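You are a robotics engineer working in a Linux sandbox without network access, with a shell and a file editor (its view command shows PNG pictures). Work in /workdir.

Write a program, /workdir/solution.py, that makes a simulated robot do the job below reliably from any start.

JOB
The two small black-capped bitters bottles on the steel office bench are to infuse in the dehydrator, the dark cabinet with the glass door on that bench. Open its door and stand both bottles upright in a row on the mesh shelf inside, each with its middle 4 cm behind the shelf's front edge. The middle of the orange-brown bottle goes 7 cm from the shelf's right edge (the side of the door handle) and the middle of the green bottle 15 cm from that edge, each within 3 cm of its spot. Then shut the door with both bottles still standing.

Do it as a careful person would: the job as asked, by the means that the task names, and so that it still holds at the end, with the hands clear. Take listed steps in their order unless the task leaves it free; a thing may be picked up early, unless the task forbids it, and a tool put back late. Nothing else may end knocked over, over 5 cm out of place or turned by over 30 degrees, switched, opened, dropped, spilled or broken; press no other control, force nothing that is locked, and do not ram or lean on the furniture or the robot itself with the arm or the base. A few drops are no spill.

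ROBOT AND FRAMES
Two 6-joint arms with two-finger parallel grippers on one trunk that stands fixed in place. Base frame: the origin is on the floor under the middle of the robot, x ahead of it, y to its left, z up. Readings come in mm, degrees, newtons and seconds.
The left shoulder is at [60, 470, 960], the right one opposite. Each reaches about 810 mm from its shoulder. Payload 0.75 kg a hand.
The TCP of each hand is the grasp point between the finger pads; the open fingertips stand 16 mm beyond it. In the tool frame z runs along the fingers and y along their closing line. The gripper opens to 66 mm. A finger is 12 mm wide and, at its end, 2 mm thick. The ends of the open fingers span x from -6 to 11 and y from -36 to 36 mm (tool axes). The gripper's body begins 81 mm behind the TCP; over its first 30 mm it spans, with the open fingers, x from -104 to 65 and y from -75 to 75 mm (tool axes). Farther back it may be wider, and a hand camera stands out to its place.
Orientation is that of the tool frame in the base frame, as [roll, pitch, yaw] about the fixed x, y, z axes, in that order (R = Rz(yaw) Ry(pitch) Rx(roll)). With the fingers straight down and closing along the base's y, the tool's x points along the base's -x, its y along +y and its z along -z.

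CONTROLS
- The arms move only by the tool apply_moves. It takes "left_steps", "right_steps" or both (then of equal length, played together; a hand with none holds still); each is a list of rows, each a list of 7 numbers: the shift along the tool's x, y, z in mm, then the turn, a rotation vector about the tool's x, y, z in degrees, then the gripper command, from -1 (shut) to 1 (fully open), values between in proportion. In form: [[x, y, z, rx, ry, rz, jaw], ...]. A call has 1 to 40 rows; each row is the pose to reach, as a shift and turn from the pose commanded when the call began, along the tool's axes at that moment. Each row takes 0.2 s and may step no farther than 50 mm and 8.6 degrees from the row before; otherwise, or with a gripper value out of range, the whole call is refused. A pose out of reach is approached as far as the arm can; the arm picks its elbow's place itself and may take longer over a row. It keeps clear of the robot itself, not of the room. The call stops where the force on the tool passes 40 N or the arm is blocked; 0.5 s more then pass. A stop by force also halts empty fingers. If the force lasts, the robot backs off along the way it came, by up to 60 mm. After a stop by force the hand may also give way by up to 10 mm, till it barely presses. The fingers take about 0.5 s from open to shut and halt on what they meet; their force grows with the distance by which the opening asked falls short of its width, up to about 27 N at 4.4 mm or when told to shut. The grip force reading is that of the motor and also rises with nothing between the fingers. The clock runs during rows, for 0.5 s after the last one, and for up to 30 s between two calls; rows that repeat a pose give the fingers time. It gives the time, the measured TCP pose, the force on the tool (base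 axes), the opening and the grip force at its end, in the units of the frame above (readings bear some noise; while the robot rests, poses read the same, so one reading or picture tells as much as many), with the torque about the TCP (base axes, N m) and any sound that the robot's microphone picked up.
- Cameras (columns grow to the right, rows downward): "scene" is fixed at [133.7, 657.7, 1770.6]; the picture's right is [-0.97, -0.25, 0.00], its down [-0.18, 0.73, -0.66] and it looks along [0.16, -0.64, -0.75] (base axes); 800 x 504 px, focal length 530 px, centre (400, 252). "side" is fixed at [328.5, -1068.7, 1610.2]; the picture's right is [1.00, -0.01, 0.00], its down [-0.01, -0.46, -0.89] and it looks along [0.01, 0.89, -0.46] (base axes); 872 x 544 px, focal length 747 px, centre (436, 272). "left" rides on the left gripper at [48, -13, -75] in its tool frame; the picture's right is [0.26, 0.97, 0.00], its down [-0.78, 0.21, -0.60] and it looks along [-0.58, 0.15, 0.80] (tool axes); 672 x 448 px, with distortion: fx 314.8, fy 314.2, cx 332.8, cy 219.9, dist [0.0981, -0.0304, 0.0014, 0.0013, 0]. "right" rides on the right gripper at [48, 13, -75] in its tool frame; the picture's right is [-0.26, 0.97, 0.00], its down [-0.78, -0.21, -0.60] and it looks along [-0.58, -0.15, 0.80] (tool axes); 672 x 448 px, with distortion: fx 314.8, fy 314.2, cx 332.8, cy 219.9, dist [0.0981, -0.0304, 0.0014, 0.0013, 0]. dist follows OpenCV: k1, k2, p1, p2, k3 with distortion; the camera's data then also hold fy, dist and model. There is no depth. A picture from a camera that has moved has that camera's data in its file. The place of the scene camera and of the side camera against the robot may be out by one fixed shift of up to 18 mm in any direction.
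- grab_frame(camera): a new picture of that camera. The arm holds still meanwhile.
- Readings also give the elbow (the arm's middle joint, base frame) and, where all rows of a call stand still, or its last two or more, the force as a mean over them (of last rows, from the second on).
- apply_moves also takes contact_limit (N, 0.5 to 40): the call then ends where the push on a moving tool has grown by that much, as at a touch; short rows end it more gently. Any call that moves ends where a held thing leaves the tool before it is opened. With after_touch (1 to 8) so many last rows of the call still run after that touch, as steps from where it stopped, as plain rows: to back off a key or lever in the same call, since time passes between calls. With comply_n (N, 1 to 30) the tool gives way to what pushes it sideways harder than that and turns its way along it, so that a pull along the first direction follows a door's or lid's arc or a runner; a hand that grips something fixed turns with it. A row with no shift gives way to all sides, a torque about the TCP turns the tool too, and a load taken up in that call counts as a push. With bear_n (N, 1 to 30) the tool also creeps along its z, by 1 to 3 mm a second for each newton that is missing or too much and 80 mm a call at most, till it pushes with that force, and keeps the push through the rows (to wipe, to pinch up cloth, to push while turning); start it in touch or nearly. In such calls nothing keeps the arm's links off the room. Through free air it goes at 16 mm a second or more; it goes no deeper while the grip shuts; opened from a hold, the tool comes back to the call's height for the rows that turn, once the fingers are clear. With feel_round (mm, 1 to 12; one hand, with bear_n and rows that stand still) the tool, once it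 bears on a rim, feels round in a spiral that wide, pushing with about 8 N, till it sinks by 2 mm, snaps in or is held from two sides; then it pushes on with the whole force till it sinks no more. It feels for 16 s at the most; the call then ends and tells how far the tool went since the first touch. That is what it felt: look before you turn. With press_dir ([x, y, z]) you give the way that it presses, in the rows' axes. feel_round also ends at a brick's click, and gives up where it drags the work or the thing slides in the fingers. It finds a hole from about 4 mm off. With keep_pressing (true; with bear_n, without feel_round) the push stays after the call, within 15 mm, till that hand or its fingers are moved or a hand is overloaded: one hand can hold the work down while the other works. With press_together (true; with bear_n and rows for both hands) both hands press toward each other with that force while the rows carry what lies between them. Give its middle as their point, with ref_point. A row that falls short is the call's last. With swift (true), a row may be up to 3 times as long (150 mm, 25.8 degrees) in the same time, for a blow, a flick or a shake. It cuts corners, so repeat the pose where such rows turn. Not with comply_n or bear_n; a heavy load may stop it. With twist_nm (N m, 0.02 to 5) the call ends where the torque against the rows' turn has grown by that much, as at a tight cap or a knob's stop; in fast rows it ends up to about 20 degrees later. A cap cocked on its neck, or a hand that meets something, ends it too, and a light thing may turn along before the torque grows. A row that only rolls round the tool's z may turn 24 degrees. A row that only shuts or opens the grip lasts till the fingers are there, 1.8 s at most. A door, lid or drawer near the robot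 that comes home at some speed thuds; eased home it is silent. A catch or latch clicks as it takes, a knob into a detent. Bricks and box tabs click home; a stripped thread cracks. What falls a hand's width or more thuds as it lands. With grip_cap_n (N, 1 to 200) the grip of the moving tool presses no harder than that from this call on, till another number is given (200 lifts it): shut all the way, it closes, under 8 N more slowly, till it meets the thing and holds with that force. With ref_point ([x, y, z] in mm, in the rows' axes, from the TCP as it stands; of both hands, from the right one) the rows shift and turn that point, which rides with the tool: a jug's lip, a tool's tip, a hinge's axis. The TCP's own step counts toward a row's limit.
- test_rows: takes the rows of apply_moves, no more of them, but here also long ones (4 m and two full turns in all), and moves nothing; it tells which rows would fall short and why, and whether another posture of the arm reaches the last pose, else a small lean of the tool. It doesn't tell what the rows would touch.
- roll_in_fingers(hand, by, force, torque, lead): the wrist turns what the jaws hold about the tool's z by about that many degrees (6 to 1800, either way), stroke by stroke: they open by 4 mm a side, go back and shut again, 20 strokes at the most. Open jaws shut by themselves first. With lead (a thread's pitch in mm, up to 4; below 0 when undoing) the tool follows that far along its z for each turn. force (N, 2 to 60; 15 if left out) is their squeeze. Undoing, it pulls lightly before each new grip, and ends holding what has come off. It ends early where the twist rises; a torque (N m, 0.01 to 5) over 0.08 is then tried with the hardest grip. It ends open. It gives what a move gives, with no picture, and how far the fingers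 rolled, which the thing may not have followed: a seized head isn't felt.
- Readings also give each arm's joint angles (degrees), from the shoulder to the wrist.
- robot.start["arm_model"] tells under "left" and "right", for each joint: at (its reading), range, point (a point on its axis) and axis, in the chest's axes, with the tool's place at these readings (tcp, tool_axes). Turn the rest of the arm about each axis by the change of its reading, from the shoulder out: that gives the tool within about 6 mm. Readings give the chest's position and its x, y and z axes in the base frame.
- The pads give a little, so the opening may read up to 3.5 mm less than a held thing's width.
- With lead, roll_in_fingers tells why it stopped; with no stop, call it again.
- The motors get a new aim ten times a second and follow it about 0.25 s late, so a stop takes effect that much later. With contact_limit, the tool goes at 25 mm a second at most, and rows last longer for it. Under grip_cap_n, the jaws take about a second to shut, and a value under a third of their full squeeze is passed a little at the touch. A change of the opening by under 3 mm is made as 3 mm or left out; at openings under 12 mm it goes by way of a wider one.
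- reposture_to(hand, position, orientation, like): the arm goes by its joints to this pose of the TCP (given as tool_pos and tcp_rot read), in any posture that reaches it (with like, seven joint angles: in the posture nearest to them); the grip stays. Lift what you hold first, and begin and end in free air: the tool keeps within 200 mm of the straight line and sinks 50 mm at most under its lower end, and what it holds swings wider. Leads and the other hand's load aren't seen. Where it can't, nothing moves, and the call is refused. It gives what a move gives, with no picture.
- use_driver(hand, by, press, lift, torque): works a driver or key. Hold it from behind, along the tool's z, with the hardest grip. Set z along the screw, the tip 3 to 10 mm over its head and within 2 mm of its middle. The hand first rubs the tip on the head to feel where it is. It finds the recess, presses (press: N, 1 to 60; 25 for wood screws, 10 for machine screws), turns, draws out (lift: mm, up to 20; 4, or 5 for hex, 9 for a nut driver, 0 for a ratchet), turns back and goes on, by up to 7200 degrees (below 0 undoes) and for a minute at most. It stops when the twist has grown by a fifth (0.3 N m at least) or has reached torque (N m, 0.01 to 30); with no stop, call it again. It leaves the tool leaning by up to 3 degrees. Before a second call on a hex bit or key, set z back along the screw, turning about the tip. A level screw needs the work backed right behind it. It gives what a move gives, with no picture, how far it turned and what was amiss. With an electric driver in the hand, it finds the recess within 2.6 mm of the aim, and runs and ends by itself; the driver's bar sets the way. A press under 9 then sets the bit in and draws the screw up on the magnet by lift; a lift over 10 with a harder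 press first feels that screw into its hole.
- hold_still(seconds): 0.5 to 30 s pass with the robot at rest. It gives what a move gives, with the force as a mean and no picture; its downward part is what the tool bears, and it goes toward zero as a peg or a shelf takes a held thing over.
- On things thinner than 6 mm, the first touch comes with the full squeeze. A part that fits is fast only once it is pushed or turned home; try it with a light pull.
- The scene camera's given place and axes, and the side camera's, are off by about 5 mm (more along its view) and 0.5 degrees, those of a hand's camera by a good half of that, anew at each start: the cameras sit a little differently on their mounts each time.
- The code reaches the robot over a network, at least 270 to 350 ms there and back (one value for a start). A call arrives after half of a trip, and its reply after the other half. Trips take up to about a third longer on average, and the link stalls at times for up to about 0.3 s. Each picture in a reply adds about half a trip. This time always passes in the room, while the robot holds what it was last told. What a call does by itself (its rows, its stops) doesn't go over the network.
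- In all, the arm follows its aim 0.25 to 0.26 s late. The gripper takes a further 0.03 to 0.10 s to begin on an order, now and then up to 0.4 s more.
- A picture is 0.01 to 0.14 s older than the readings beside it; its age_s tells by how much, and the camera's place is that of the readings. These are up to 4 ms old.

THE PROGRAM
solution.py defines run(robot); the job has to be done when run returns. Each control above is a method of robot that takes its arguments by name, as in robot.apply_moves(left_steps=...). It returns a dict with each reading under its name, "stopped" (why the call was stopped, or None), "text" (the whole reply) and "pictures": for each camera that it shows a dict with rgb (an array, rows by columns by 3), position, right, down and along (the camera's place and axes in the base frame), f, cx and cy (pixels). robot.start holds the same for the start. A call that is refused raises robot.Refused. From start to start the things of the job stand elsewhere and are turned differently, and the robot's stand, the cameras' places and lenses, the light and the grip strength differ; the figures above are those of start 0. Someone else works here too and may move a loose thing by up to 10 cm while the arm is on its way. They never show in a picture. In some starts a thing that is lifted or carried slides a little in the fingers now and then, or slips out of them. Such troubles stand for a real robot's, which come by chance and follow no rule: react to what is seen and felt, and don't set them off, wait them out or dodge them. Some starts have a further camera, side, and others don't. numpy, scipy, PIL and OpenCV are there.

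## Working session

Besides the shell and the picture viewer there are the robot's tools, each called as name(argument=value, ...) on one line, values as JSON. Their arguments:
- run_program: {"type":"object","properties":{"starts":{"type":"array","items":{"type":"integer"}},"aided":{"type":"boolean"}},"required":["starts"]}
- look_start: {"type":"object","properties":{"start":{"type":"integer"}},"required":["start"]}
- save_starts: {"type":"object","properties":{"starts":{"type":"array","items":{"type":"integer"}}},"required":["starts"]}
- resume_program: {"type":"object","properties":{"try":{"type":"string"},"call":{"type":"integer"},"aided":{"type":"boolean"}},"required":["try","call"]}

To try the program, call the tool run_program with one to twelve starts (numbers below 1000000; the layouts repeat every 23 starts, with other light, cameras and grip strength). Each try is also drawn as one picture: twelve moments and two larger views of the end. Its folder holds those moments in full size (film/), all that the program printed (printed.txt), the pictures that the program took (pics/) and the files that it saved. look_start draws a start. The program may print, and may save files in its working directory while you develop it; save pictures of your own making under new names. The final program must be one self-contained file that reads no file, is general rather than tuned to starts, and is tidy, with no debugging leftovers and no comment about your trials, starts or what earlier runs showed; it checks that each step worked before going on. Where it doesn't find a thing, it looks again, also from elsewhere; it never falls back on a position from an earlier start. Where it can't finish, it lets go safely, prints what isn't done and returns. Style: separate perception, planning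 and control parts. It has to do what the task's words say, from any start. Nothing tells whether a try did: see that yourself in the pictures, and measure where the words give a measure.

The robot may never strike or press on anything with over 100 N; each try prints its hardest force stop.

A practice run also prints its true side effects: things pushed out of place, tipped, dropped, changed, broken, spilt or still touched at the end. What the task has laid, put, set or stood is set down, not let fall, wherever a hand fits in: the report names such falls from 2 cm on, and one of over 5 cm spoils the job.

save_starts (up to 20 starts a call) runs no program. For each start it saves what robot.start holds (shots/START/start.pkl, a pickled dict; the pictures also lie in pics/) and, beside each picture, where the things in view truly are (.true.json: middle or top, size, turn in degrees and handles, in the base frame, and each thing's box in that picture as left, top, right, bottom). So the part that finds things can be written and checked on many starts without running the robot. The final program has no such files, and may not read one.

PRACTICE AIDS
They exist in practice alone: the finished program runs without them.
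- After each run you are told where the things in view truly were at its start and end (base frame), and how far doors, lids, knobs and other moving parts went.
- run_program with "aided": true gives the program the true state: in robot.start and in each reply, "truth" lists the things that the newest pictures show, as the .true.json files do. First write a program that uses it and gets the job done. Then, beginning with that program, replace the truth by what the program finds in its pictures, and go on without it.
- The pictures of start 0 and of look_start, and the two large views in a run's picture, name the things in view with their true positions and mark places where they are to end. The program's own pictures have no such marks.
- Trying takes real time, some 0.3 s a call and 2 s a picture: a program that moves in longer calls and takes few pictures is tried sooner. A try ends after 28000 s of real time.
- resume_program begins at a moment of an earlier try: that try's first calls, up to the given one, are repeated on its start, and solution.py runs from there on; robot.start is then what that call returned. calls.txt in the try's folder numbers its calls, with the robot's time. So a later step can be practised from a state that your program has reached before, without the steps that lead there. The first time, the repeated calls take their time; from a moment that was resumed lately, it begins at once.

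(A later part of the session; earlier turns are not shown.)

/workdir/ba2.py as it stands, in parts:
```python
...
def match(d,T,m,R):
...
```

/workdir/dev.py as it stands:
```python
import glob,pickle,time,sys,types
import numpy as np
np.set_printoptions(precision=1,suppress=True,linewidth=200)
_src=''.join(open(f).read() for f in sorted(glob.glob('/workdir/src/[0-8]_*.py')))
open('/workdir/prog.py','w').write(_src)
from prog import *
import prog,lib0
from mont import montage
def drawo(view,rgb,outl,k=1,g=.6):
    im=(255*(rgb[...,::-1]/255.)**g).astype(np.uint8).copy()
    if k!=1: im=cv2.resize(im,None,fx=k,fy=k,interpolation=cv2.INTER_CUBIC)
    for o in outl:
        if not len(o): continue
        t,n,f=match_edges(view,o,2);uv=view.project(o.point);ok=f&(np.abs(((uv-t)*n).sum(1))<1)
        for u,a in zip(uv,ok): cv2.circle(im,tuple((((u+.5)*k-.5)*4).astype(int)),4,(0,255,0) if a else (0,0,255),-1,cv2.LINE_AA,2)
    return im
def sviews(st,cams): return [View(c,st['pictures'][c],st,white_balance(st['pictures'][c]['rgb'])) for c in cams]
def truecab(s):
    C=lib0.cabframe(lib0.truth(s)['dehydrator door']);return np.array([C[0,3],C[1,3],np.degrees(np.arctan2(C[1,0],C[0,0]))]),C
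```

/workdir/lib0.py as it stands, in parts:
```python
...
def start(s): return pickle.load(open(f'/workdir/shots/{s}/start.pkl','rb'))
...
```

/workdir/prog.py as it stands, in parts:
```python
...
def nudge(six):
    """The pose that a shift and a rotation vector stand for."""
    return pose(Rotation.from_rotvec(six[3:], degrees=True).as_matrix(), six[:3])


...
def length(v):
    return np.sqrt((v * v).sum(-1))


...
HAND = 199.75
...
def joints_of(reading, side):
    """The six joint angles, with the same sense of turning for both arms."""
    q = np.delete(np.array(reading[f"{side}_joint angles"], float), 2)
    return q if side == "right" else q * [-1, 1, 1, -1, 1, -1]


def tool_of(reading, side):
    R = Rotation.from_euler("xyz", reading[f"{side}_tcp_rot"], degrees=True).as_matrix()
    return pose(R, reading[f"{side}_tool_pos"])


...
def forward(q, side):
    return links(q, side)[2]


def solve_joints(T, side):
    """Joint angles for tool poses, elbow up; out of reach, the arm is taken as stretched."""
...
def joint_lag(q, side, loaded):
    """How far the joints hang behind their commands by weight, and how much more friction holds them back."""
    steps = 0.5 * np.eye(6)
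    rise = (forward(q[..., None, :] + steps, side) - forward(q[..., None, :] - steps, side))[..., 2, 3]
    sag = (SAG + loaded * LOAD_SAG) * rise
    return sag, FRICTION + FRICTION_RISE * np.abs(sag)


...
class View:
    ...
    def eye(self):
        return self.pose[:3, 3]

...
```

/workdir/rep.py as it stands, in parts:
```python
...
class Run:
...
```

```bash
cd /workdir && cat > t21.py <<'EOF'
from rep import *
def wrist(q,side='right'):
    T=forward(q,side);return T[:3,3]-HAND*T[:3,2]
def jac(q,side='right'):
    return np.array([(wrist(q+1e-3*e)-wrist(q))/1000/np.radians(1e-3) for e in np.eye(6)[:3]]).T
if __name__=='__main__':
  np.set_printoptions(precision=2,suppress=True,linewidth=200)
  for d in sys.argv[1:]:
    R=Run(d);print(d);last=None;ld=0
    for e in R.log:
        if e[1]=='apply_moves':
            r=e[3];q=joints_of(r,'right');w=np.r_[r['right_force']];J=jac(q)
            ld=24<r['right_grip_width']<36 and e[2].get('right_steps',[[0]*7])[-1][6]<-.9
            if last is not None and min(abs((q-last)[1:3]))>1.2 and not r['stopped']: print(e[0],q[:3].round(0),'dq',(q-last)[:3].round(1),'tau',J.T@w,'%.0f'%length(w[:3]),'lever %.2f %.2f'%(J[2,1],J[2,2]),'L'*bool(ld))
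            last=q
EOF
python t21.py 007_start3 007_start0 | cut -c1-110
```

```text
007_start3
6 [68. -6. 95.] dq [-14.  -26.6  49.5] tau [ 0.82  2.76 -2.01] 18 lever -0.33 -0.30 
11 [ 60.   9. 105.] dq [-8.9 15.1 10.1] tau [-0.27 -2.02 -1.16] 5 lever -0.38 -0.27 
13 [ 57.  11. 103.] dq [-2.3  2.1 -2. ] tau [ 0.5  -2.34  1.88] 15 lever -0.39 -0.27 
14 [53. 16. 99.] dq [-4.4  4.5 -4.2] tau [ 0.6  -1.91  2.18] 16 lever -0.41 -0.27 
18 [91. 50. 39.] dq [ 37.8  34.4 -59.6] tau [-1.24  2.46 -0.77] 28 lever -0.57 -0.30 
19 [91. 47. 45.] dq [ 0.6 -3.   5.8] tau [-1.12  3.59 -1.12] 34 lever -0.56 -0.30 
23 [80.  3. 72.] dq [-17.1 -44.   30.2] tau [0.32 3.02 2.45] 9 lever -0.37 -0.29 
33 [52. 42. 77.] dq [-3.7 -2.   3.1] tau [ 0.37  3.68 -1.73] 23 lever -0.51 -0.26 
40 [59. 38. 81.] dq [ 7.2 -1.8  4. ] tau [ 0.05  5.49 -0.31] 21 lever -0.49 -0.26 L
43 [60. 28. 98.] dq [ 1.2 -9.8 16.9] tau [ 0.81  5.28 -0.94] 21 lever -0.44 -0.24 L
47 [60. 20. 94.] dq [ 0.  -8.3 -4.7] tau [0.23 5.47 3.64] 13 lever -0.43 -0.27 L
50 [58. 23. 90.] dq [-2.7  2.1 -3.5] tau [ 1.03 -0.89  3.16] 19 lever -0.45 -0.28 L
52 [54. 27. 84.] dq [-4.   4.1 -6.7] tau [ 0.76 -1.05  3.13] 21 lever -0.47 -0.28 L
54 [50. 31. 76.] dq [-3.4  4.2 -7.3] tau [ 0.45 -0.89  3.15] 22 lever -0.49 -0.29 L
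57 [47. 37. 66.] dq [-3.   5.2 -9.5] tau [ 0.24 -1.57  2.88] 26 lever -0.52 -0.29 L
60 [49. 42. 55.] dq [ 2.4  5.3 -9.9] tau [-0.61 -1.12  2.57] 28 lever -0.54 -0.30 L
62 [51. 49. 42.] dq [  2.1   7.  -12.9] tau [-1.04 -1.45  1.96] 33 lever -0.57 -0.30 L
122 [56. 42. 73.] dq [ 5.5  2.2 -5. ] tau [-0.35 -1.71  2.19] 20 lever -0.52 -0.27 
126 [61. 46. 70.] dq [ 4.5  3.7 -2.7] tau [-0.76 -2.24  1.96] 21 lever -0.53 -0.27 
131 [53. 42. 77.] dq [-3.8 -2.3  3.6] tau [ 0.58  3.71 -1.53] 22 lever -0.51 -0.26 
139 [58. 45. 68.] dq [ 3.5  3.3 -5.2] tau [-0.3  -0.38  3.06] 22 lever -0.53 -0.28 L
141 [64. 40. 76.] dq [ 5.7 -4.2  7.5] tau [ 0.08  5.93 -0.84] 26 lever -0.51 -0.27 L
143 [64. 38. 81.] dq [ 0.4 -3.   5.3] tau [0.88 5.82 0.19] 19 lever -0.49 -0.26 L
147 [64. 31. 75.] dq [ 0.  -7.2 -5.6] tau [0.18 5.91 3.36] 12 lever -0.49 -0.29 L
150 [61. 34. 71.] dq [-2.5  2.7 -4.1] tau [ 0.65 -1.    3.05] 24 lever -0.51 -0.29 L
155 [58. 38. 63.] dq [-3.4  4.3 -7.5] tau [ 0.21 -0.7   3.18] 27 lever -0.53 -0.29 L
157 [54. 43. 54.] dq [-3.2  5.2 -9.4] tau [ 0.5  -0.82  2.87] 30 lever -0.55 -0.30 L
159 [51. 51. 40.] dq [ -3.3   7.2 -13.6] tau [ 0.19 -1.78  1.68] 34 lever -0.57 -0.30 L
172 [62. 33. 82.] dq [ 10.7 -18.8  35.5] tau [-0.71  3.61 -1.91] 22 lever -0.48 -0.27 
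176 [60.  7. 80.] dq [ -1.6 -26.1  -2.5] tau [0.3  3.77 2.71] 9 lever -0.39 -0.30 
179 [ 78.   5. 144.] dq [18.1 -1.4 64.3] tau [ 0.25 -1.35 -1.46] 6 lever -0.24 -0.15 
184 [ 63.   8. 139.] dq [-7.3  1.9 -2.5] tau [ 0.7  -1.41  2.33] 13 lever -0.26 -0.16 
195 [ 73.   4. 142.] dq [10.4 -1.7  3.2] tau [-0.71  2.36 -1.28] 13 lever -0.25 -0.17 
198 [ 64. -21. 110.] dq [ -9.7 -24.8 -32.1] tau [ 0.1  -1.03  2.86] 15 lever -0.25 -0.30 
201 [ 79.   5. 144.] dq [15.3 25.6 33.9] tau [-0.08 -1.42 -1.73] 7 lever -0.24 -0.16 
203 [ 70.   7. 142.] dq [-9.   2.  -1.6] tau [ 0.55 -1.16  2.23] 11 lever -0.25 -0.15 
205 [ 63.   9. 139.] dq [-7.2  1.7 -2.6] tau [ 0.4  -1.39  2.43] 13 lever -0.26 -0.16 
210 [ 62.  18. 118.] dq [ -0.4  13.  -20.3] tau [ 0.24 -0.64  3.14] 14 lever -0.36 -0.21 L
213 [61. 31. 95.] dq [ -0.4  13.6 -23.3] tau [ 0.44 -0.68  3.33] 18 lever -0.45 -0.24 L
215 [61. 23. 91.] dq [ 0.1 -7.9 -4.1] tau [0.31 5.76 3.68] 13 lever -0.45 -0.28 L
218 [59. 26. 87.] dq [-2.6  2.4 -3.6] tau [ 0.34 -1.11  3.14] 20 lever -0.46 -0.28 L
220 [55. 29. 80.] dq [-4.   3.7 -6.6] tau [ 0.71 -1.02  3.09] 21 lever -0.48 -0.28 L
222 [51. 34. 73.] dq [-3.6  4.1 -7.1] tau [ 0.45 -1.18  3.01] 23 lever -0.50 -0.29 L
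224 [48. 38. 64.] dq [-3.1  5.  -9.1] tau [ 0.53 -1.03  3.  ] 26 lever -0.53 -0.29 L
226 [49. 40. 61.] dq [ 0.8  1.6 -3. ] tau [-0.49 -1.63  2.61] 27 lever -0.53 -0.29 L
229 [49. 42. 64.] dq [0.  1.2 1.5] tau [ 0.05 -2.6  -2.21] 8 lever -0.53 -0.29 L
233 [61. 31. 87.] dq [ 12.5 -11.8  22.1] tau [-0.63  3.38 -1.94] 21 lever -0.47 -0.27 
237 [67. 28. 92.] dq [ 5.6 -2.6  5.2] tau [-0.42  3.14 -1.77] 18 lever -0.45 -0.26 
240 [62.  5. 82.] dq [ -5.5 -22.9 -10.2] tau [0.14 2.21 2.55] 9 lever -0.39 -0.30 
242 [82. 20. 48.] dq [ 20.6  15.  -34. ] tau [-0.42 -1.71  1.8 ] 28 lever -0.44 -0.28 
246 [97. 46. 43.] dq [15.2 25.6 -4.2] tau [-0.18 -1.59 -1.27] 6 lever -0.56 -0.30 
254 [57. 16. 98.] dq [-34.2 -30.7  52.4] tau [ 1.27  3.83 -2.11] 21 lever -0.41 -0.27 
258 [ 60.   9. 104.] dq [ 7.  -7.   6.3] tau [-0.81  3.78 -1.39] 17 lever -0.38 -0.28 
259 [82. 21. 48.] dq [ 22.8  11.7 -57. ] tau [-0.48 -1.2   2.01] 28 lever -0.44 -0.28 
007_start0
6 [ 63. -14. 103.] dq [-19.3 -21.3  38.1] tau [ 0.82  2.94 -1.95] 17 lever -0.29 -0.30 
10 [ 52.   2. 105.] dq [-10.4  16.4   2. ] tau [ 0.3  -2.1   2.27] 16 lever -0.36 -0.29 
12 [ 50.   5. 104.] dq [-2.1  2.5 -1.5] tau [ 0.73 -1.78  2.27] 15 lever -0.37 -0.28 
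14 [ 46.  11. 100.] dq [-3.9  5.1 -3.7] tau [ 0.87 -2.51  2.14] 17 lever -0.39 -0.28 
18 [89. 50. 39.] dq [ 42.5  39.5 -60.1] tau [ 0.5   1.97 -0.21] 17 lever -0.57 -0.30 
19 [90. 48. 44.] dq [ 1.4 -2.5  4.8] tau [-0.29  2.3  -1.63] 32 lever -0.56 -0.30 
22 [96. 53. 32.] dq [  5.4   5.3 -12.8] tau [-1.05 -2.63  0.55] 35 lever -0.57 -0.30 
23 [80. 10. 64.] dq [-15.8 -43.4  32.7] tau [ 0.13  3.53 -0.97] 21 lever -0.40 -0.29 
40 [58. 29. 98.] dq [ -3.4  20.5 -34.7] tau [-0.07 -1.37  2.86] 17 lever -0.44 -0.24 L
42 [58. 21. 94.] dq [ 0.  -7.7 -4.3] tau [-0.23  5.54  3.57] 13 lever -0.43 -0.27 L
45 [56. 24. 90.] dq [-2.7  2.6 -4.2] tau [ 1.05 -0.49  3.67] 21 lever -0.45 -0.28 L
47 [52. 28. 83.] dq [-3.9  3.7 -6.3] tau [ 0.47 -1.56  3.25] 23 lever -0.47 -0.28 L
49 [49. 32. 75.] dq [-3.3  4.6 -8.2] tau [ 0.3  -1.01  3.32] 24 lever -0.50 -0.29 L
51 [46. 38. 66.] dq [-2.9  5.6 -9.4] tau [ 0.86 -1.2   3.2 ] 28 lever -0.52 -0.29 L
53 [46. 39. 62.] dq [ 0.4  1.5 -3.2] tau [-0.03 -0.64  3.39] 28 lever -0.53 -0.29 L
55 [46. 40. 65.] dq [0.1 1.2 2.3] tau [-1.39 -1.6  -1.4 ] 6 lever -0.53 -0.29 L
59 [59. 31. 86.] dq [ 12.9 -10.8  20.3] tau [-0.88  3.54 -2.13] 22 lever -0.47 -0.27 
63 [62.  6. 82.] dq [  3.  -25.3  -3.5] tau [-0.1   3.46  2.64] 9 lever -0.39 -0.30 
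66 [ 47.  11. 140.] dq [-15.5   6.   57.5] tau [ 0.51 -1.89 -2.12] 9 lever -0.26 -0.14 
68 [ 41.  15. 134.] dq [-5.8  3.8 -6.2] tau [ 0.38 -1.65  2.82] 15 lever -0.29 -0.16 
70 [ 37.  18. 127.] dq [-3.5  3.2 -6.3] tau [ 0.36 -1.37  2.68] 14 lever -0.32 -0.17 
76 [ 48.  18. 122.] dq [10.9  2.7 -4.3] tau [-0.39 -1.7   2.47] 14 lever -0.34 -0.19 L
78 [ 56.  26. 107.] dq [  8.    8.2 -15.3] tau [-0.3  -0.97  3.26] 17 lever -0.40 -0.22 L
80 [61. 36. 88.] dq [  5.2  10.  -18.5] tau [ 0.24 -0.56  3.57] 20 lever -0.47 -0.25 L
82 [61. 28. 84.] dq [ 0.1 -8.5 -4.3] tau [0.31 5.81 3.47] 12 lever -0.47 -0.28 L
85 [58. 31. 80.] dq [-2.5  2.7 -4. ] tau [ 0.4  -1.03  3.31] 22 lever -0.49 -0.28 L
87 [55. 35. 73.] dq [-3.5  4.  -7.1] tau [ 0.76 -1.08  3.27] 25 lever -0.51 -0.29 L
89 [52. 40. 64.] dq [-3.2  4.9 -8.9] tau [ 0.6  -1.27  3.31] 29 lever -0.53 -0.29 L
91 [49. 46. 52.] dq [ -3.1   6.6 -12.2] tau [ 0.95 -1.26  2.87] 33 lever -0.56 -0.30 L
99 [49. 48. 55.] dq [0.  1.8 2.5] tau [-0.84 -1.86 -1.37] 5 lever -0.56 -0.29 L
103 [59. 32. 88.] dq [ 10.3 -16.7  31.5] tau [-0.98  4.16 -1.96] 23 lever -0.47 -0.26 
107 [62.  5. 83.] dq [  2.9 -26.5  -4.5] tau [0.38 3.71 2.79] 9 lever -0.39 -0.30 
109 [77. -4. 82.] dq [14.4 -9.6 -1.3] tau [-0.55  3.56  2.95] 10 lever -0.33 -0.29 
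113 [97. 51. 35.] dq [ 20.1  55.5 -46.2] tau [-0.16 -2.09  1.12] 34 lever -0.57 -0.30 
118 [91. 46. 48.] dq [-3.7 -3.3  7.7] tau [ 0.91  3.81 -0.37] 25 lever -0.56 -0.30 
120 [ 52.  12. 105.] dq [-38.5 -34.1  57. ] tau [ 1.07  2.5  -2.6 ] 19 lever -0.39 -0.27 
124 [ 54.   4. 111.] dq [ 6.7 -8.1  7. ] tau [-0.76  2.95 -2.03] 17 lever -0.35 -0.27 
125 [80.  9. 64.] dq [ 25.9   4.7 -46.8] tau [-0.7  -1.66  2.37] 24 lever -0.39 -0.29 
```

```bash
cd /workdir && cat fr3.py | head -60; cat > t22.py <<'EOF'
from rep import *
np.set_printoptions(precision=2,suppress=True,linewidth=200)
for d in sys.argv[1:]:
    R=Run(d);st=lib0.start(int(d.split('start')[1]));cmd=tool_of(st,'right');last=joints_of(st,'right');print(d)
    for e in R.log:
        if e[1]=='apply_moves' and 'right_steps' in e[2]:
            r=e[3];rows=np.array(e[2]['right_steps']);q=joints_of(r,'right')
            P=[cmd]+[cmd@nudge(x[:6]) for x in rows];cmd=P[-1]
            if r['stopped']: break
            ld=24<r['right_grip_width']<36 and rows[-1][6]<-.9
            if np.abs(rows[:,:6]).max()>0:
                qc=solve_joints(cmd,'right');s,f=joint_lag(q,'right',ld);dq=q-last
                res=qc-q-s-f*np.sign(dq)
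                print(e[0],len(rows),'j3 %3.0f'%q[2],'dq',dq[:3].round(1),'lag',(qc-q),'res',np.where(abs(dq)>.8,res,np.nan),'L'*bool(ld))
            last=q
EOF
python t22.py 007_start1
```

```text
from fr import *
S=[s for d in ('005_start0','005_start3') for s in samples(d) if s[4]==0]
for k in (0,3):
    dirs=np.zeros(6);last=None
    for tag,qs,q,*_ in pickle.load(open(f'runs/006_start{k}/id.pkl','rb'))['moves']:
        for x in qs:
            if last is not None: dirs=np.clip(dirs+(x-last)/np.array([.4,1.6,.8,.5,.4,.3]),-1,1)
            last=x
        if qs[-1][2]>40: S.append((qs[-1],qs[-1]-q,dirs.copy(),0,0,len(qs),0))
np.set_printoptions(precision=3)
for j in range(6):
    L=np.array([levers(s[0])[1,j]*500/57.3 for s in S]);D=np.array([s[2][j] for s in S]);H=np.array([s[3] for s in S]);y=np.array([s[1][j] for s in S]);ok=np.abs(D)>.95
    A=np.c_[np.ones(len(S)),L,H*L,D,D*np.abs(L)];w=np.linalg.solve(A[ok].T@A[ok]+.1*np.eye(5),A[ok].T@y[ok]);print(j+1,w,(A@w-y)[ok].std())
007_start1
4 11 j3  66 dq [ 40.8  11.2 -10.3] lag [-0.3   0.51 -0.66  0.02 -0.18 -0.02] res [-0.45  1.    0.13  0.41 -0.01 -0.09] 
6 8 j3 107 dq [-16.5 -24.9  41.3] lag [-0.39 -1.31  0.4   0.3  -0.35 -0.4 ] res [-0.24  0.67  0.44   nan -0.15 -0.33] 
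10 33 j3 113 dq [-69.2   8.2   5.8] lag [ 0.16  0.64 -0.74 -0.36 -0.12  0.25] res [ 0.31  1.13 -0.72 -0.75  0.04  0.32] 
11 3 j3 113 dq [-0.1  0.5  0.2] lag [ 0.24  0.57  0.06 -0.52 -0.38  0.25] res [nan nan nan nan nan nan] 
13 7 j3 114 dq [5.1 3.4 0.8] lag [ 0.29  0.65  0.12 -0.1  -0.4   0.06] res [ 0.14  1.18   nan -0.47 -0.24  0.13] 
15 7 j3 113 dq [ 3.9  4.5 -1.1] lag [ 0.31  0.58 -0.55 -0.17 -0.36  0.02] res [ 0.16  1.16  0.37 -0.53 -0.21  0.09] 
18 5 j3 110 dq [ 0.  -1.  -2.3] lag [ 0.33 -2.11 -0.74 -0.27 -0.48  0.58] res [  nan  1.05  0.41 -0.62 -0.58  0.51] L
20 5 j3 112 dq [-6.3 -1.1  1.2] lag [-0.02 -2.11  0.39  0.33 -0.53 -0.15] res [ 0.13  0.91  0.58   nan -0.67 -0.08] L
22 4 j3 113 dq [-0.1  0.4  1.3] lag [-0.01  0.26  0.27  0.42 -0.79 -0.21] res [  nan   nan  0.46 -0.41   nan -0.14] L
23 8 j3 115 dq [0.  0.8 2.1] lag [-0.05  1.14  0.81 -1.   -0.85  0.12] res [  nan  1.95  0.99 -1.83 -0.73  0.19] L
24 1 j3 115 dq [0. 0. 0.] lag [ 0.12 -0.36  0.01 -0.35 -0.62  0.08] res [nan nan nan nan nan nan] L
26 12 j3 115 dq [-10.3  -7.1  -0.1] lag [ 0.12 -1.52 -0.26 -0.11 -0.39 -0.04] res [ 0.27  0.46   nan -0.07 -0.54 -0.11] 
29 34 j3 128 dq [89.5  3.8 12.9] lag [-0.16  0.77 -0.7   0.28  0.14  0.16] res [-0.31  1.06 -0.84  0.7  -0.08  0.09] 
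31 7 j3 129 dq [-6.6  1.4  1. ] lag [-0.22  0.48  0.38 -0.24 -0.59  0.03] res [-0.07  0.81  0.25  0.17 -0.51 -0.04] 
33 7 j3 129 dq [-6.6  1.4  0.6] lag [-0.33  0.61  0.09  0.01 -0.33 -0.15] res [-0.18  0.98   nan  0.42 -0.25 -0.22] 
36 5 j3 127 dq [-0.2 -1.7 -1.9] lag [-0.09 -1.67 -0.75  0.    0.25 -0.51] res [  nan  0.63  0.18  0.53   nan -0.44] L
38 4 j3 132 dq [-2.  -5.4  5.2] lag [-0.33 -1.32  0.41 -0.86 -0.21 -0.09] res [-0.18  0.83  0.46   nan -0.33   nan] L
40 4 j3 133 dq [-0.1  1.1  0.8] lag [ 0.02  0.31  0.41 -0.65 -0.14  0.07] res [ nan 0.83 0.45  nan  nan 0.  ] L
41 8 j3 135 dq [0.2 2.  1.9] lag [ 0.1   1.35  0.62  0.8  -0.68  0.96] res [ nan 1.87 0.64 1.71  nan 0.89] L
42 1 j3 135 dq [0. 0. 0.] lag [ 0.04 -0.15  0.08  0.08 -0.3  -0.12] res [nan nan nan nan nan nan] L
44 12 j3 134 dq [16.2 -2.5 -1.2] lag [ 0.14 -0.89 -0.32  0.33  0.07 -0.17] res [-0.01  0.44  0.38  0.3  -0.16 -0.1 ] 
47 11 j3 115 dq [-26.7   3.7 -19.1] lag [-0.59 -0.23 -0.33 -0.41 -0.82  0.12] res [-0.44  0.29  0.57 -0.46 -0.68  0.19] 
48 3 j3 114 dq [-0.3  0.4 -0.5] lag [-0.55  0.56 -0.49 -0.13 -0.62 -0.15] res [nan nan nan nan nan nan] 
49 3 j3 114 dq [-0.3  0.   0. ] lag [-0.34  0.64  0.18  0.05 -0.46 -0.14] res [nan nan nan nan nan nan] 
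51 5 j3 114 dq [-2.9  2.3 -0.7] lag [-0.08  0.8  -0.57 -0.76 -0.02  0.77] res [ 0.07  1.36   nan -0.37  0.12   nan] 
52 7 j3 111 dq [-4.7  5.2 -2.6] lag [-0.2   0.6  -0.54 -0.44  0.13  0.11] res [-0.05  1.22  0.38 -0.06  0.26  0.04] 
56 33 j3  46 dq [ 39.9  38.1 -65.3] lag [ 0.44 -1.93  0.45  1.21 -0.6  -0.21] res [ 0.29 -1.26  1.2   1.18 -0.76 -0.14] 
57 14 j3  46 dq [ 1.  -0.4  0.9] lag [ 0.59 -1.98  0.96  0.97 -0.78 -0.74] res [ 0.44   nan  0.86   nan -0.64 -0.67] 
58 1 j3  46 dq [ 0.  -0.1  0.1] lag [-0.4  -0.66  0.05  0.64 -0.04  0.12] res [nan nan nan nan nan nan] 
60 10 j3  24 dq [  4.8   8.5 -22. ] lag [-0.11 -0.46  0.53  0.27 -0.19  0.4 ] res [-0.26  0.25  1.27  0.67 -0.32  0.47] 
61 17 j3  68 dq [ -9.6 -42.3  44.2] lag [-0.61 -1.5   0.17  0.32 -0.16 -0.03] res [-0.46  0.61  0.1   0.26  0.01  0.04] 
66 14 j3 141 dq [-1.8  1.3 72. ] lag [-0.17  0.68  0.24 -0.15  0.13  0.26] res [-0.02  0.91 -0.01  0.2  -0.14  0.19] 
68 7 j3 140 dq [-7.7  0.1 -0.7] lag [-0.23  0.75 -0.23 -0.38 -0.25  0.32] res [-0.08   nan   nan -0.03 -0.22   nan] 
70 7 j3 140 dq [-7.5  0.6 -0.4] lag [-0.22  0.68 -0.28 -0.27 -0.15  0.31] res [-0.07   nan   nan  0.08 -0.12   nan] 
73 5 j3 139 dq [ 0.  -3.1 -0.7] lag [-0.23 -1.61 -0.47 -0.53 -0.14 -0.19] res [  nan  0.52   nan   nan   nan -0.12] L
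75 11 j3 108 dq [ -6.2  17.9 -30.4] lag [-0.2   0.27 -0.5  -0.64 -0.1   0.21] res [-0.05  1.14  0.43  0.26 -0.32  0.28] L
76 3 j3 108 dq [-0.1  0.2 -0.1] lag [-0.08  0.29 -0.39 -0.38 -0.01  0.31] res [nan nan nan nan nan nan] L
78 12 j3 104 dq [ 0.  -8.  -4.7] lag [-0.17 -2.48 -0.27 -0.4  -0.37  0.03] res [  nan  0.73  0.73  0.17 -0.51  0.1 ] L
80 6 j3 101 dq [-3.1  1.4 -2.7] lag [-0.29  0.21 -0.43 -1.03 -0.13  0.15] res [-0.14  1.13  0.6  -0.03 -0.26   nan] L
82 7 j3  96 dq [-4.5  3.2 -4.8] lag [-0.24  0.32 -0.73 -0.8   0.09  0.02] res [-0.09  1.31  0.34  0.19 -0.04   nan] L
84 7 j3  90 dq [-4.1  3.8 -6.1] lag [-0.09  0.25 -0.7  -0.91  0.4   0.07] res [0.06 1.33 0.4  0.06 0.28 0.14] L
86 7 j3  83 dq [-3.5  4.1 -6.9] lag [-0.18  0.28 -0.73 -1.03  0.27  0.08] res [-0.03  1.43  0.4    nan  0.17  0.15] L
88 4 j3  81 dq [ 0.6  1.3 -2. ] lag [ 0.13  0.17 -0.67 -0.72  0.47  0.03] res [ nan 1.33 0.47  nan  nan 0.1 ] L
90 5 j3  83 dq [0.1 1.8 1.9] lag [ 0.04  0.    0.19 -1.15  0.46  0.28] res [  nan  1.17  0.37 -0.19  0.03  0.21] L
91 7 j3  84 dq [0.  0.8 1.1] lag [-0.01  0.93  0.46 -0.35  0.37  0.74] res [  nan   nan  0.64  0.6  -0.08  0.67] L
92 1 j3  84 dq [0. 0. 0.] lag [-0.07 -0.67 -0.05 -0.25  0.18  0.17] res [nan nan nan nan nan nan] L
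94 18 j3  99 dq [14.7 -7.9 14.5] lag [ 0.27 -1.57 -0.01  0.18  0.5   0.06] res [ 0.12  0.98 -0.07  0.16  0.27   nan] 
98 17 j3  83 dq [ 13.8 -18.1 -15.4] lag [-0.27 -1.41 -0.75  0.24  0.13 -0.67] res [-0.42  0.43 -0.01  0.21 -0.03 -0.6 ] 
101 16 j3 149 dq [-27.8  -0.2  66.4] lag [-0.42  0.99  0.45 -0.6   0.7   0.32] res [-0.27   nan  0.34 -0.3   0.72  0.25] 
102 3 j3 149 dq [-0.2  0.8  0.1] lag [-0.26  0.79  0.42 -0.28  0.47  0.02] res [ nan 1.21  nan  nan  nan  nan] 
104 7 j3 144 dq [-6.2  3.7 -5.6] lag [-0.1   0.99 -0.43 -0.18  0.36  0.25] res [0.05 1.49 0.34 0.11 0.38  nan] 
106 7 j3 138 dq [-4.5  3.5 -5.8] lag [-0.02  0.5  -0.24 -0.14  0.08  0.15] res [0.13 1.06 0.57 0.15 0.1   nan] 
109 5 j3 138 dq [-0.1 -4.  -0.3] lag [-0.   -1.71 -0.62  0.12  0.36  0.01] res [ nan 1.35  nan  nan 0.   0.08] L
111 6 j3 144 dq [ 8.1 -3.7  5.9] lag [ 0.09 -1.8   0.51 -0.24  0.69 -0.16] res [-0.06  1.    0.58 -0.14  0.03   nan] L
113 9 j3 124 dq [ 11.7  11.3 -19. ] lag [ 0.22  0.38 -0.71 -0.05  0.1   0.03] res [0.07 1.24 0.28 0.19  nan 0.1 ] L
115 9 j3 100 dq [  6.7  13.5 -24.2] lag [ 0.22 -0.02 -0.39 -0.13  0.04 -0.03] res [ 0.07  1.03  0.64  0.25 -0.21  0.04] L
117 13 j3  96 dq [ 0.2 -9.2 -4.5] lag [-0.07 -2.55 -0.43 -0.65 -0.23  0.38] res [  nan  1.21  0.68 -0.17 -0.39  0.45] L
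119 6 j3  93 dq [-3.2  1.8 -2.6] lag [-0.43  0.32 -0.62 -1.1   0.1   0.55] res [-0.28  1.42  0.51 -0.2  -0.07  0.48] L
121 7 j3  88 dq [-4.5  3.2 -5.3] lag [-0.12  0.18 -0.56 -0.96  0.18  0.47] res [ 0.03  1.35  0.6  -0.08  0.01   nan] L
123 7 j3  82 dq [-3.6  3.6 -5.9] lag [-0.32  0.09 -0.73 -1.19  0.07  0.28] res [-0.17  1.33  0.46 -0.34 -0.1    nan] L
125 7 j3  75 dq [-3.5  4.2 -7.3] lag [-0.28  0.08 -0.9  -1.09  0.03  0.34] res [-0.13  1.38  0.32 -0.27 -0.14  0.41] L
127 3 j3  74 dq [-0.1  0.2 -0.4] lag [-0.23  0.01 -0.66 -0.84 -0.05  0.45] res [nan nan nan nan nan nan] L
129 6 j3  76 dq [-0.1  2.4  1.9] lag [-0.16 -0.16  0.38 -0.86  0.48  0.57] res [  nan  1.15  0.64 -0.06 -0.01  0.5 ] L
130 8 j3  78 dq [0.  0.9 1.3] lag [-0.1   0.69  0.39 -0.13  0.36  0.26] res [  nan  1.99  0.63  0.66 -0.15  0.19] L
131 1 j3  77 dq [ 0.   0.  -0.1] lag [-0.04 -0.89  0.16 -0.46  0.04  0.55] res [nan nan nan nan nan nan] L
133 18 j3 102 dq [ 11.9 -13.2  24.2] lag [ 0.04 -1.84  0.29 -0.01  0.24  0.35] res [-0.11  0.94  0.28 -0.07 -0.    0.28] 
137 20 j3  68 dq [ 24.7 -17.9 -33.2] lag [-0.33  0.07 -0.25  0.35 -0.47 -0.36] res [-0.48  2.17  0.55  0.29 -0.6  -0.29] 
141 15 j3  32 dq [ 10.7  38.2 -36.2] lag [-0.39  0.03 -0.17  0.    0.06  0.12] res [-0.54  0.73  0.58  0.41 -0.08  0.05] 
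143 5 j3  40 dq [-1.3 -2.   7.6] lag [-0.46 -2.21 -0.47  0.7  -0.08  0.05] res [-0.31  0.49 -0.57  0.67  0.07 -0.02] 
144 3 j3  38 dq [-0.2 -0.2 -1.4] lag [-0.27 -0.03 -0.8   0.41  0.46 -0.34] res [  nan   nan -0.04   nan   nan   nan] 
145 7 j3  47 dq [-3.3 -2.2  9.1] lag [-0.27 -2.76  0.83  0.29 -0.61  0.59] res [-0.12 -0.04  0.74  0.26 -0.46  0.52] 
147 34 j3 111 dq [-36.2 -37.1  63.4] lag [-0.43 -2.14  0.15 -0.64 -0.01 -0.17] res [-0.28  0.17  0.14 -0.24  0.12 -0.24] 
148 11 j3 111 dq [-5.7 -0.2  0.1] lag [-0.43 -1.98 -0.87 -1.21  0.11 -0.09] res [-0.28   nan   nan -0.84  0.24 -0.02] 
149 1 j3 111 dq [0. 0. 0.] lag [-0.03 -1.12 -0.16 -0.42  0.09  0.42] res [nan nan nan nan nan nan] 
151 10 j3 114 dq [ 7.9 -7.6  3.3] lag [-0.01 -1.33  0.18  0.17  0.17  0.05] res [-0.16  0.87  0.2   0.12  0.01  0.12] 
152 12 j3  69 dq [ 28.7  10.5 -45.6] lag [-0.46  0.6  -0.84  0.53  0.   -0.61] res [-0.61  1.1  -0.03  0.48 -0.12 -0.54] 
```

```bash
cd /workdir && cat > t23.py <<'EOF'
"""Believed against true place of the held bottle."""
from rep import *
import re
for d in sys.argv[1:]:
    print(d);true={};n=0
    for l in open(f'runs/{d}/trace.txt'):
        m=re.match(r'\s+#(\d+) TRUE (\w+) \[(.*?)\]',l)
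        if m: true['green' if m[2]=='celery' else 'orange']=np.array(m[3].split(),float)
        m=re.match(r'\s+#(\d+) see right (\S+)',l)
        if m: n=m[1];sup=m[2]
        m=re.match(r'\s+(held|standing) (\w+) \(array\(\[(.*?)\]',l)
        if m:
            b=np.array(m[3].split(','),float);t=true.get(m[2])
            if t is not None and not (d.endswith('7_start3') and 62<int(n)<118): print('  ',n,sup,m[1][0],m[2][0],b.round(),'err',t-b)
EOF
python t23.py 007_start0 007_start1 007_start3 | awk '{printf "%s%s", $0, (NR%2? "   |":"\n")}' | sed 's/  */ /g'; grep -n "TRUE" runs/007_start3/trace.txt | sed -n '/#18[0-9]\|#19[0-9]/p'
```

```text
007_start0 | 29 0/27 s o [-148. -376. -1.] err [10. -3.3 0.9]
 31 0/13 s o [-149. -376. -1.] err [10.7 -3.3 0.9] | 34 0/14 h o [-148. -378. -0.] err [10.3 -1.4 0. ]
 36 0/17 h o [-147. -378. 18.] err [-7. -6. 0.5] | 39 37/59 h o [-152. -317. 19.] err [-6.9 -5. 0.8]
 41 0/18 h o [ -61. -257. 18.] err [-4.3 -8. 1. ] | 43 0/12 h o [ -61. -258. 96.] err [-4.5 -8. 1.1]
 46 0/7 h o [ -36. -254. 96.] err [-5.1 -8.7 0.9] | 48 0/25 h o [ 1. -257. 96.] err [-4.5 -9.6 1. ]
 50 0/16 h o [ 39. -256. 98.] err [ -5.3 -10. 0.8] | 52 0/0 h o [ 76. -256. 96.] err [ -5.2 -11.2 0.9]
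 54 0/0 h o [ 76. -248. 96.] err [ -5. -10.8 1.2] | 60 0/47 s o [ 74. -247. 60.] err [ -2.1 -10.8 3. ]
 67 0/31 s g [ -39. -381. -2.] err [ 8.5 -2.6 1. ] | 69 0/25 s g [ -38. -381. -1.] err [ 8.4 -2.7 0.3]
 72 0/3 h g [ -38. -383. -0.] err [ 7.8 -0.8 -0.3] | 75 0/4 h g [ -38. -384. 17.] err [-7.2 -6.9 0.3]
 77 0/2 h g [ -65. -356. 15.] err [-6. -6.9 0.1] | 79 0/17 h g [ -64. -260. 18.] err [-5.9 -7.3 1.2]
 81 0/30 h g [ -63. -164. 16.] err [-4.3 -7.8 1.8] | 84 25/36 h g [ -60. -165. 106.] err [-4.6 -7.6 -0.2]
 86 0/25 h g [ -35. -164. 104.] err [-5.8 -7.5 -0.6] | 88 0/20 h g [ 1. -162. 104.] err [-4.3 -8.7 -0.1]
 90 0/15 h g [ 38. -162. 104.] err [-4.6 -9.5 0. ] | 92 0/0 h g [ 78. -164. 104.] err [ -5.5 -10.8 -0.4]
 98 0/0 h g [ 75. -161. 103.] err [ -5.6 -10. -0.1] | 104 0/41 s g [ 73. -161. 62.] err [ -3.3 -10.5 2.6]
007_start1 | 12 89/183 s g [ -30. -356. 2.] err [10.8 -5.5 -2.1]
 14 0/159 s g [ -30. -356. 1.] err [11. -5.3 -1.9] | 17 0/30 h g [ -28. -356. 1.] err [ 4.2 9.1 -0.5]
 19 0/36 h g [ -28. -354. 18.] err [ 3.6 8.7 -1.7] | 21 30/49 h g [ -28. -393. 19.] err [ 4.8 9.6 -1.2]
 27 68/123 s g [ -25. -391. 2.] err [ 3.9 9.1 -1.4] | 30 34/49 s o [-149. -339. -0.] err [11.7 -6.8 -0.5]
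 32 28/43 s o [-148. -339. 0.] err [11.4 -6.8 -0.5] | 35 0/10 h o [-149. -340. 0.] err [12. -6.2 -0.6]
 37 0/12 h o [-148. -338. 17.] err [ 5.9 5. -0.3] | 39 0/19 h o [-148. -368. 19.] err [6.2 5.1 1.1]
 45 0/27 s o [-146. -369. 0.] err [ 5.3 6.2 -0.5] | 67 0/20 s o [-145. -369. 0.] err [ 4.7 6.5 -0.4]
 69 0/15 s o [-146. -369. -0.] err [5.4 6.4 0. ] | 72 0/9 h o [-146. -368. -0.] err [5.4 5.8 0. ]
 74 0/12 h o [-145. -368. 18.] err [ 5.3 5. -0.2] | 77 0/15 h o [ -61. -256. 20.] err [5.1 4.7 0.1]
 79 0/11 h o [ -61. -256. 95.] err [5.1 4.9 0.1] | 81 0/4 h o [ -37. -256. 97.] err [5.2 4.7 0.9]
 83 0/24 h o [ 1. -256. 97.] err [4.7 5.4 1. ] | 85 0/4 h o [ 39. -256. 96.] err [5. 5.4 0.6]
 87 0/0 h o [ 76. -256. 97.] err [5.1 5.6 0.8] | 89 0/0 h o [ 76. -247. 96.] err [5.2 5. 1. ]
 95 0/46 s o [ 73. -248. 63.] err [6.6 5.5 1.7] | 103 23/35 s g [ -25. -390. -2.] err [3.9 8.4 2.7]
 105 23/31 s g [ -25. -390. -1.] err [4.1 8.4 1.9] | 108 0/4 h g [ -25. -391. -1.] err [3.9 9.1 1.3]
 110 0/5 h g [ -24. -392. 20.] err [4.9 6.1 0.5] | 112 0/15 h g [ -72. -376. 18.] err [6.1 6.1 1.2]
 114 0/22 h g [ -67. -270. 20.] err [4.9 5.7 1.2] | 116 0/24 h g [ -62. -163. 17.] err [3.4 5.4 1. ]
 118 0/29 h g [ -64. -162. 106.] err [4.1 5.1 0.5] | 120 0/17 h g [ -37. -162. 104.] err [4.6 5.3 1. ]
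 122 0/19 h g [ 2. -163. 105.] err [3.8 5.5 2.3] | 124 0/12 h g [ 38. -163. 103.] err [4.1 6.2 1.7]
 126 0/0 h g [ 75. -164. 104.] err [4.1 6.2 1.6] | 128 0/0 h g [ 77. -164. 104.] err [2.1 6. 1.6]
 134 0/42 s g [ 78. -164. 62.] err [4.3 7.3 1.6] |007_start3
 29 0/14 s g [ -33. -384. -5.] err [-2.7 -5.8 4.7] | 32 0/21 s g [ -33. -384. -5.] err [-2.5 -5.9 4.6]
 35 0/0 h g [ -35. -385. -4.] err [3.1 1.7 4.5] | 39 0/0 h g [ -34. -386. 20.] err [1.8 1.8 3.9]
 41 0/4 h g [ -70. -337. 16.] err [4.3 1.7 4.3] | 45 0/26 h g [ -64. -254. 15.] err [4.9 3.1 5.2]
 49 0/18 h g [ -62. -256. 96.] err [3.7 1.3 5. ] | 51 0/11 h g [ -38. -255. 96.] err [4.6 1.1 4.5]
 53 0/26 h g [ 2. -255. 96.] err [4. 2.2 4.7] | 55 0/7 h g [ 35. -256. 92.] err [4.7 2.7 6.3]
 58 0/0 h g [ 80. -256. 98.] err [0.5 3.9 5.4] | 61 0/0 h g [ 75. -224. 96.] err [4.5 3.9 4.2]
 127 0/14 s g [ -39. -377. -5.] err [2.9 1. 4.9] | 130 0/20 s g [ -39. -378. -5.] err [3. 1.6 4.5]
 133 0/2 h g [ -40. -380. -4.] err [2.9 2.2 4.2] | 135 0/1 h g [ -38. -379. 20.] err [2.4 1.6 4. ]
 138 0/3 h g [ -54. -367. 21.] err [ 1.9 -0.1 4.5] | 140 0/5 h g [ -65. -334. 18.] err [1.9 1.3 4.2]
 142 0/13 h g [ -66. -248. 19.] err [3.5 0.7 4.3] | 145 22/33 h g [ -62. -161. 22.] err [4.4 1.6 3. ]
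 149 0/33 h g [ -63. -162. 104.] err [5.3 0.9 3.4] | 154 0/17 h g [ -36. -164. 104.] err [5.5 2.3 3.1]
 156 0/15 h g [ 1. -162. 103.] err [5.6 2.3 2.5] | 158 0/13 h g [ 38. -162. 103.] err [4.8 2.2 2.9]
 160 0/0 h g [ 76. -162. 103.] err [5.3 3.2 3.4] | 166 0/0 h g [ 76. -163. 110.] err [5.6 1.9 2.3]
 173 27/43 s g [ 75. -160. 62.] err [4.3 2.1 3.1] | 181 0/21 s o [-156. -417. -2.] err [ 1.3 -7.1 1.6]
 183 0/16 s o [-155. -417. -3.] err [ 0.5 -7.2 2.1] | 186 0/27 h o [-153. -417. -3.] err [-0.8 -7.1 2.1]
 188 25/37 h o [-153. -416. -1.] err [5. 0.8 2.7] | 189 28/45 h o [-153. -416. -1.] err [4.5 0. 2.5]
 202 0/23 s o [-155. -416. -4.] err [6.8 0. 3.9] | 204 0/13 s o [-154. -416. -4.] err [ 5.9 -0.1 3.9]
 207 0/23 h o [-153. -416. -3.] err [ 5. -0.2 3.5] | 209 26/37 h o [-152. -416. 20.] err [ 5. -0.9 2.6]
 212 0/11 h o [-107. -335. 21.] err [ 5.7 -0.2 2.8] | 214 0/24 h o [ -61. -255. 18.] err [5.6 0.3 4.4]
 217 0/13 h o [ -62. -255. 96.] err [5.9 0.2 4. ] | 219 0/9 h o [ -37. -255. 95.] err [5.1 0.6 4.1]
 221 0/25 h o [ 2. -256. 96.] err [5.4 1.4 5.1] | 223 0/23 h o [ 39. -256. 96.] err [5. 0.9 4.2]
 225 0/0 h o [ 76. -257. 96.] err [5.6 1.9 3.9] | 227 0/0 h o [ 74. -247. 96.] err [6. 1.4 4. ]
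480:  #187 TRUE orange [-148.4 -415.6    1.4] tilt 0
490:  #190 TRUE orange [-148.3 -415.7   22.3] tilt 1
494:  #191 TRUE orange [-148.3 -414.7   11.3] tilt 1
497:  #192 TRUE orange [-148.3 -415.7    0.3] tilt 0
```

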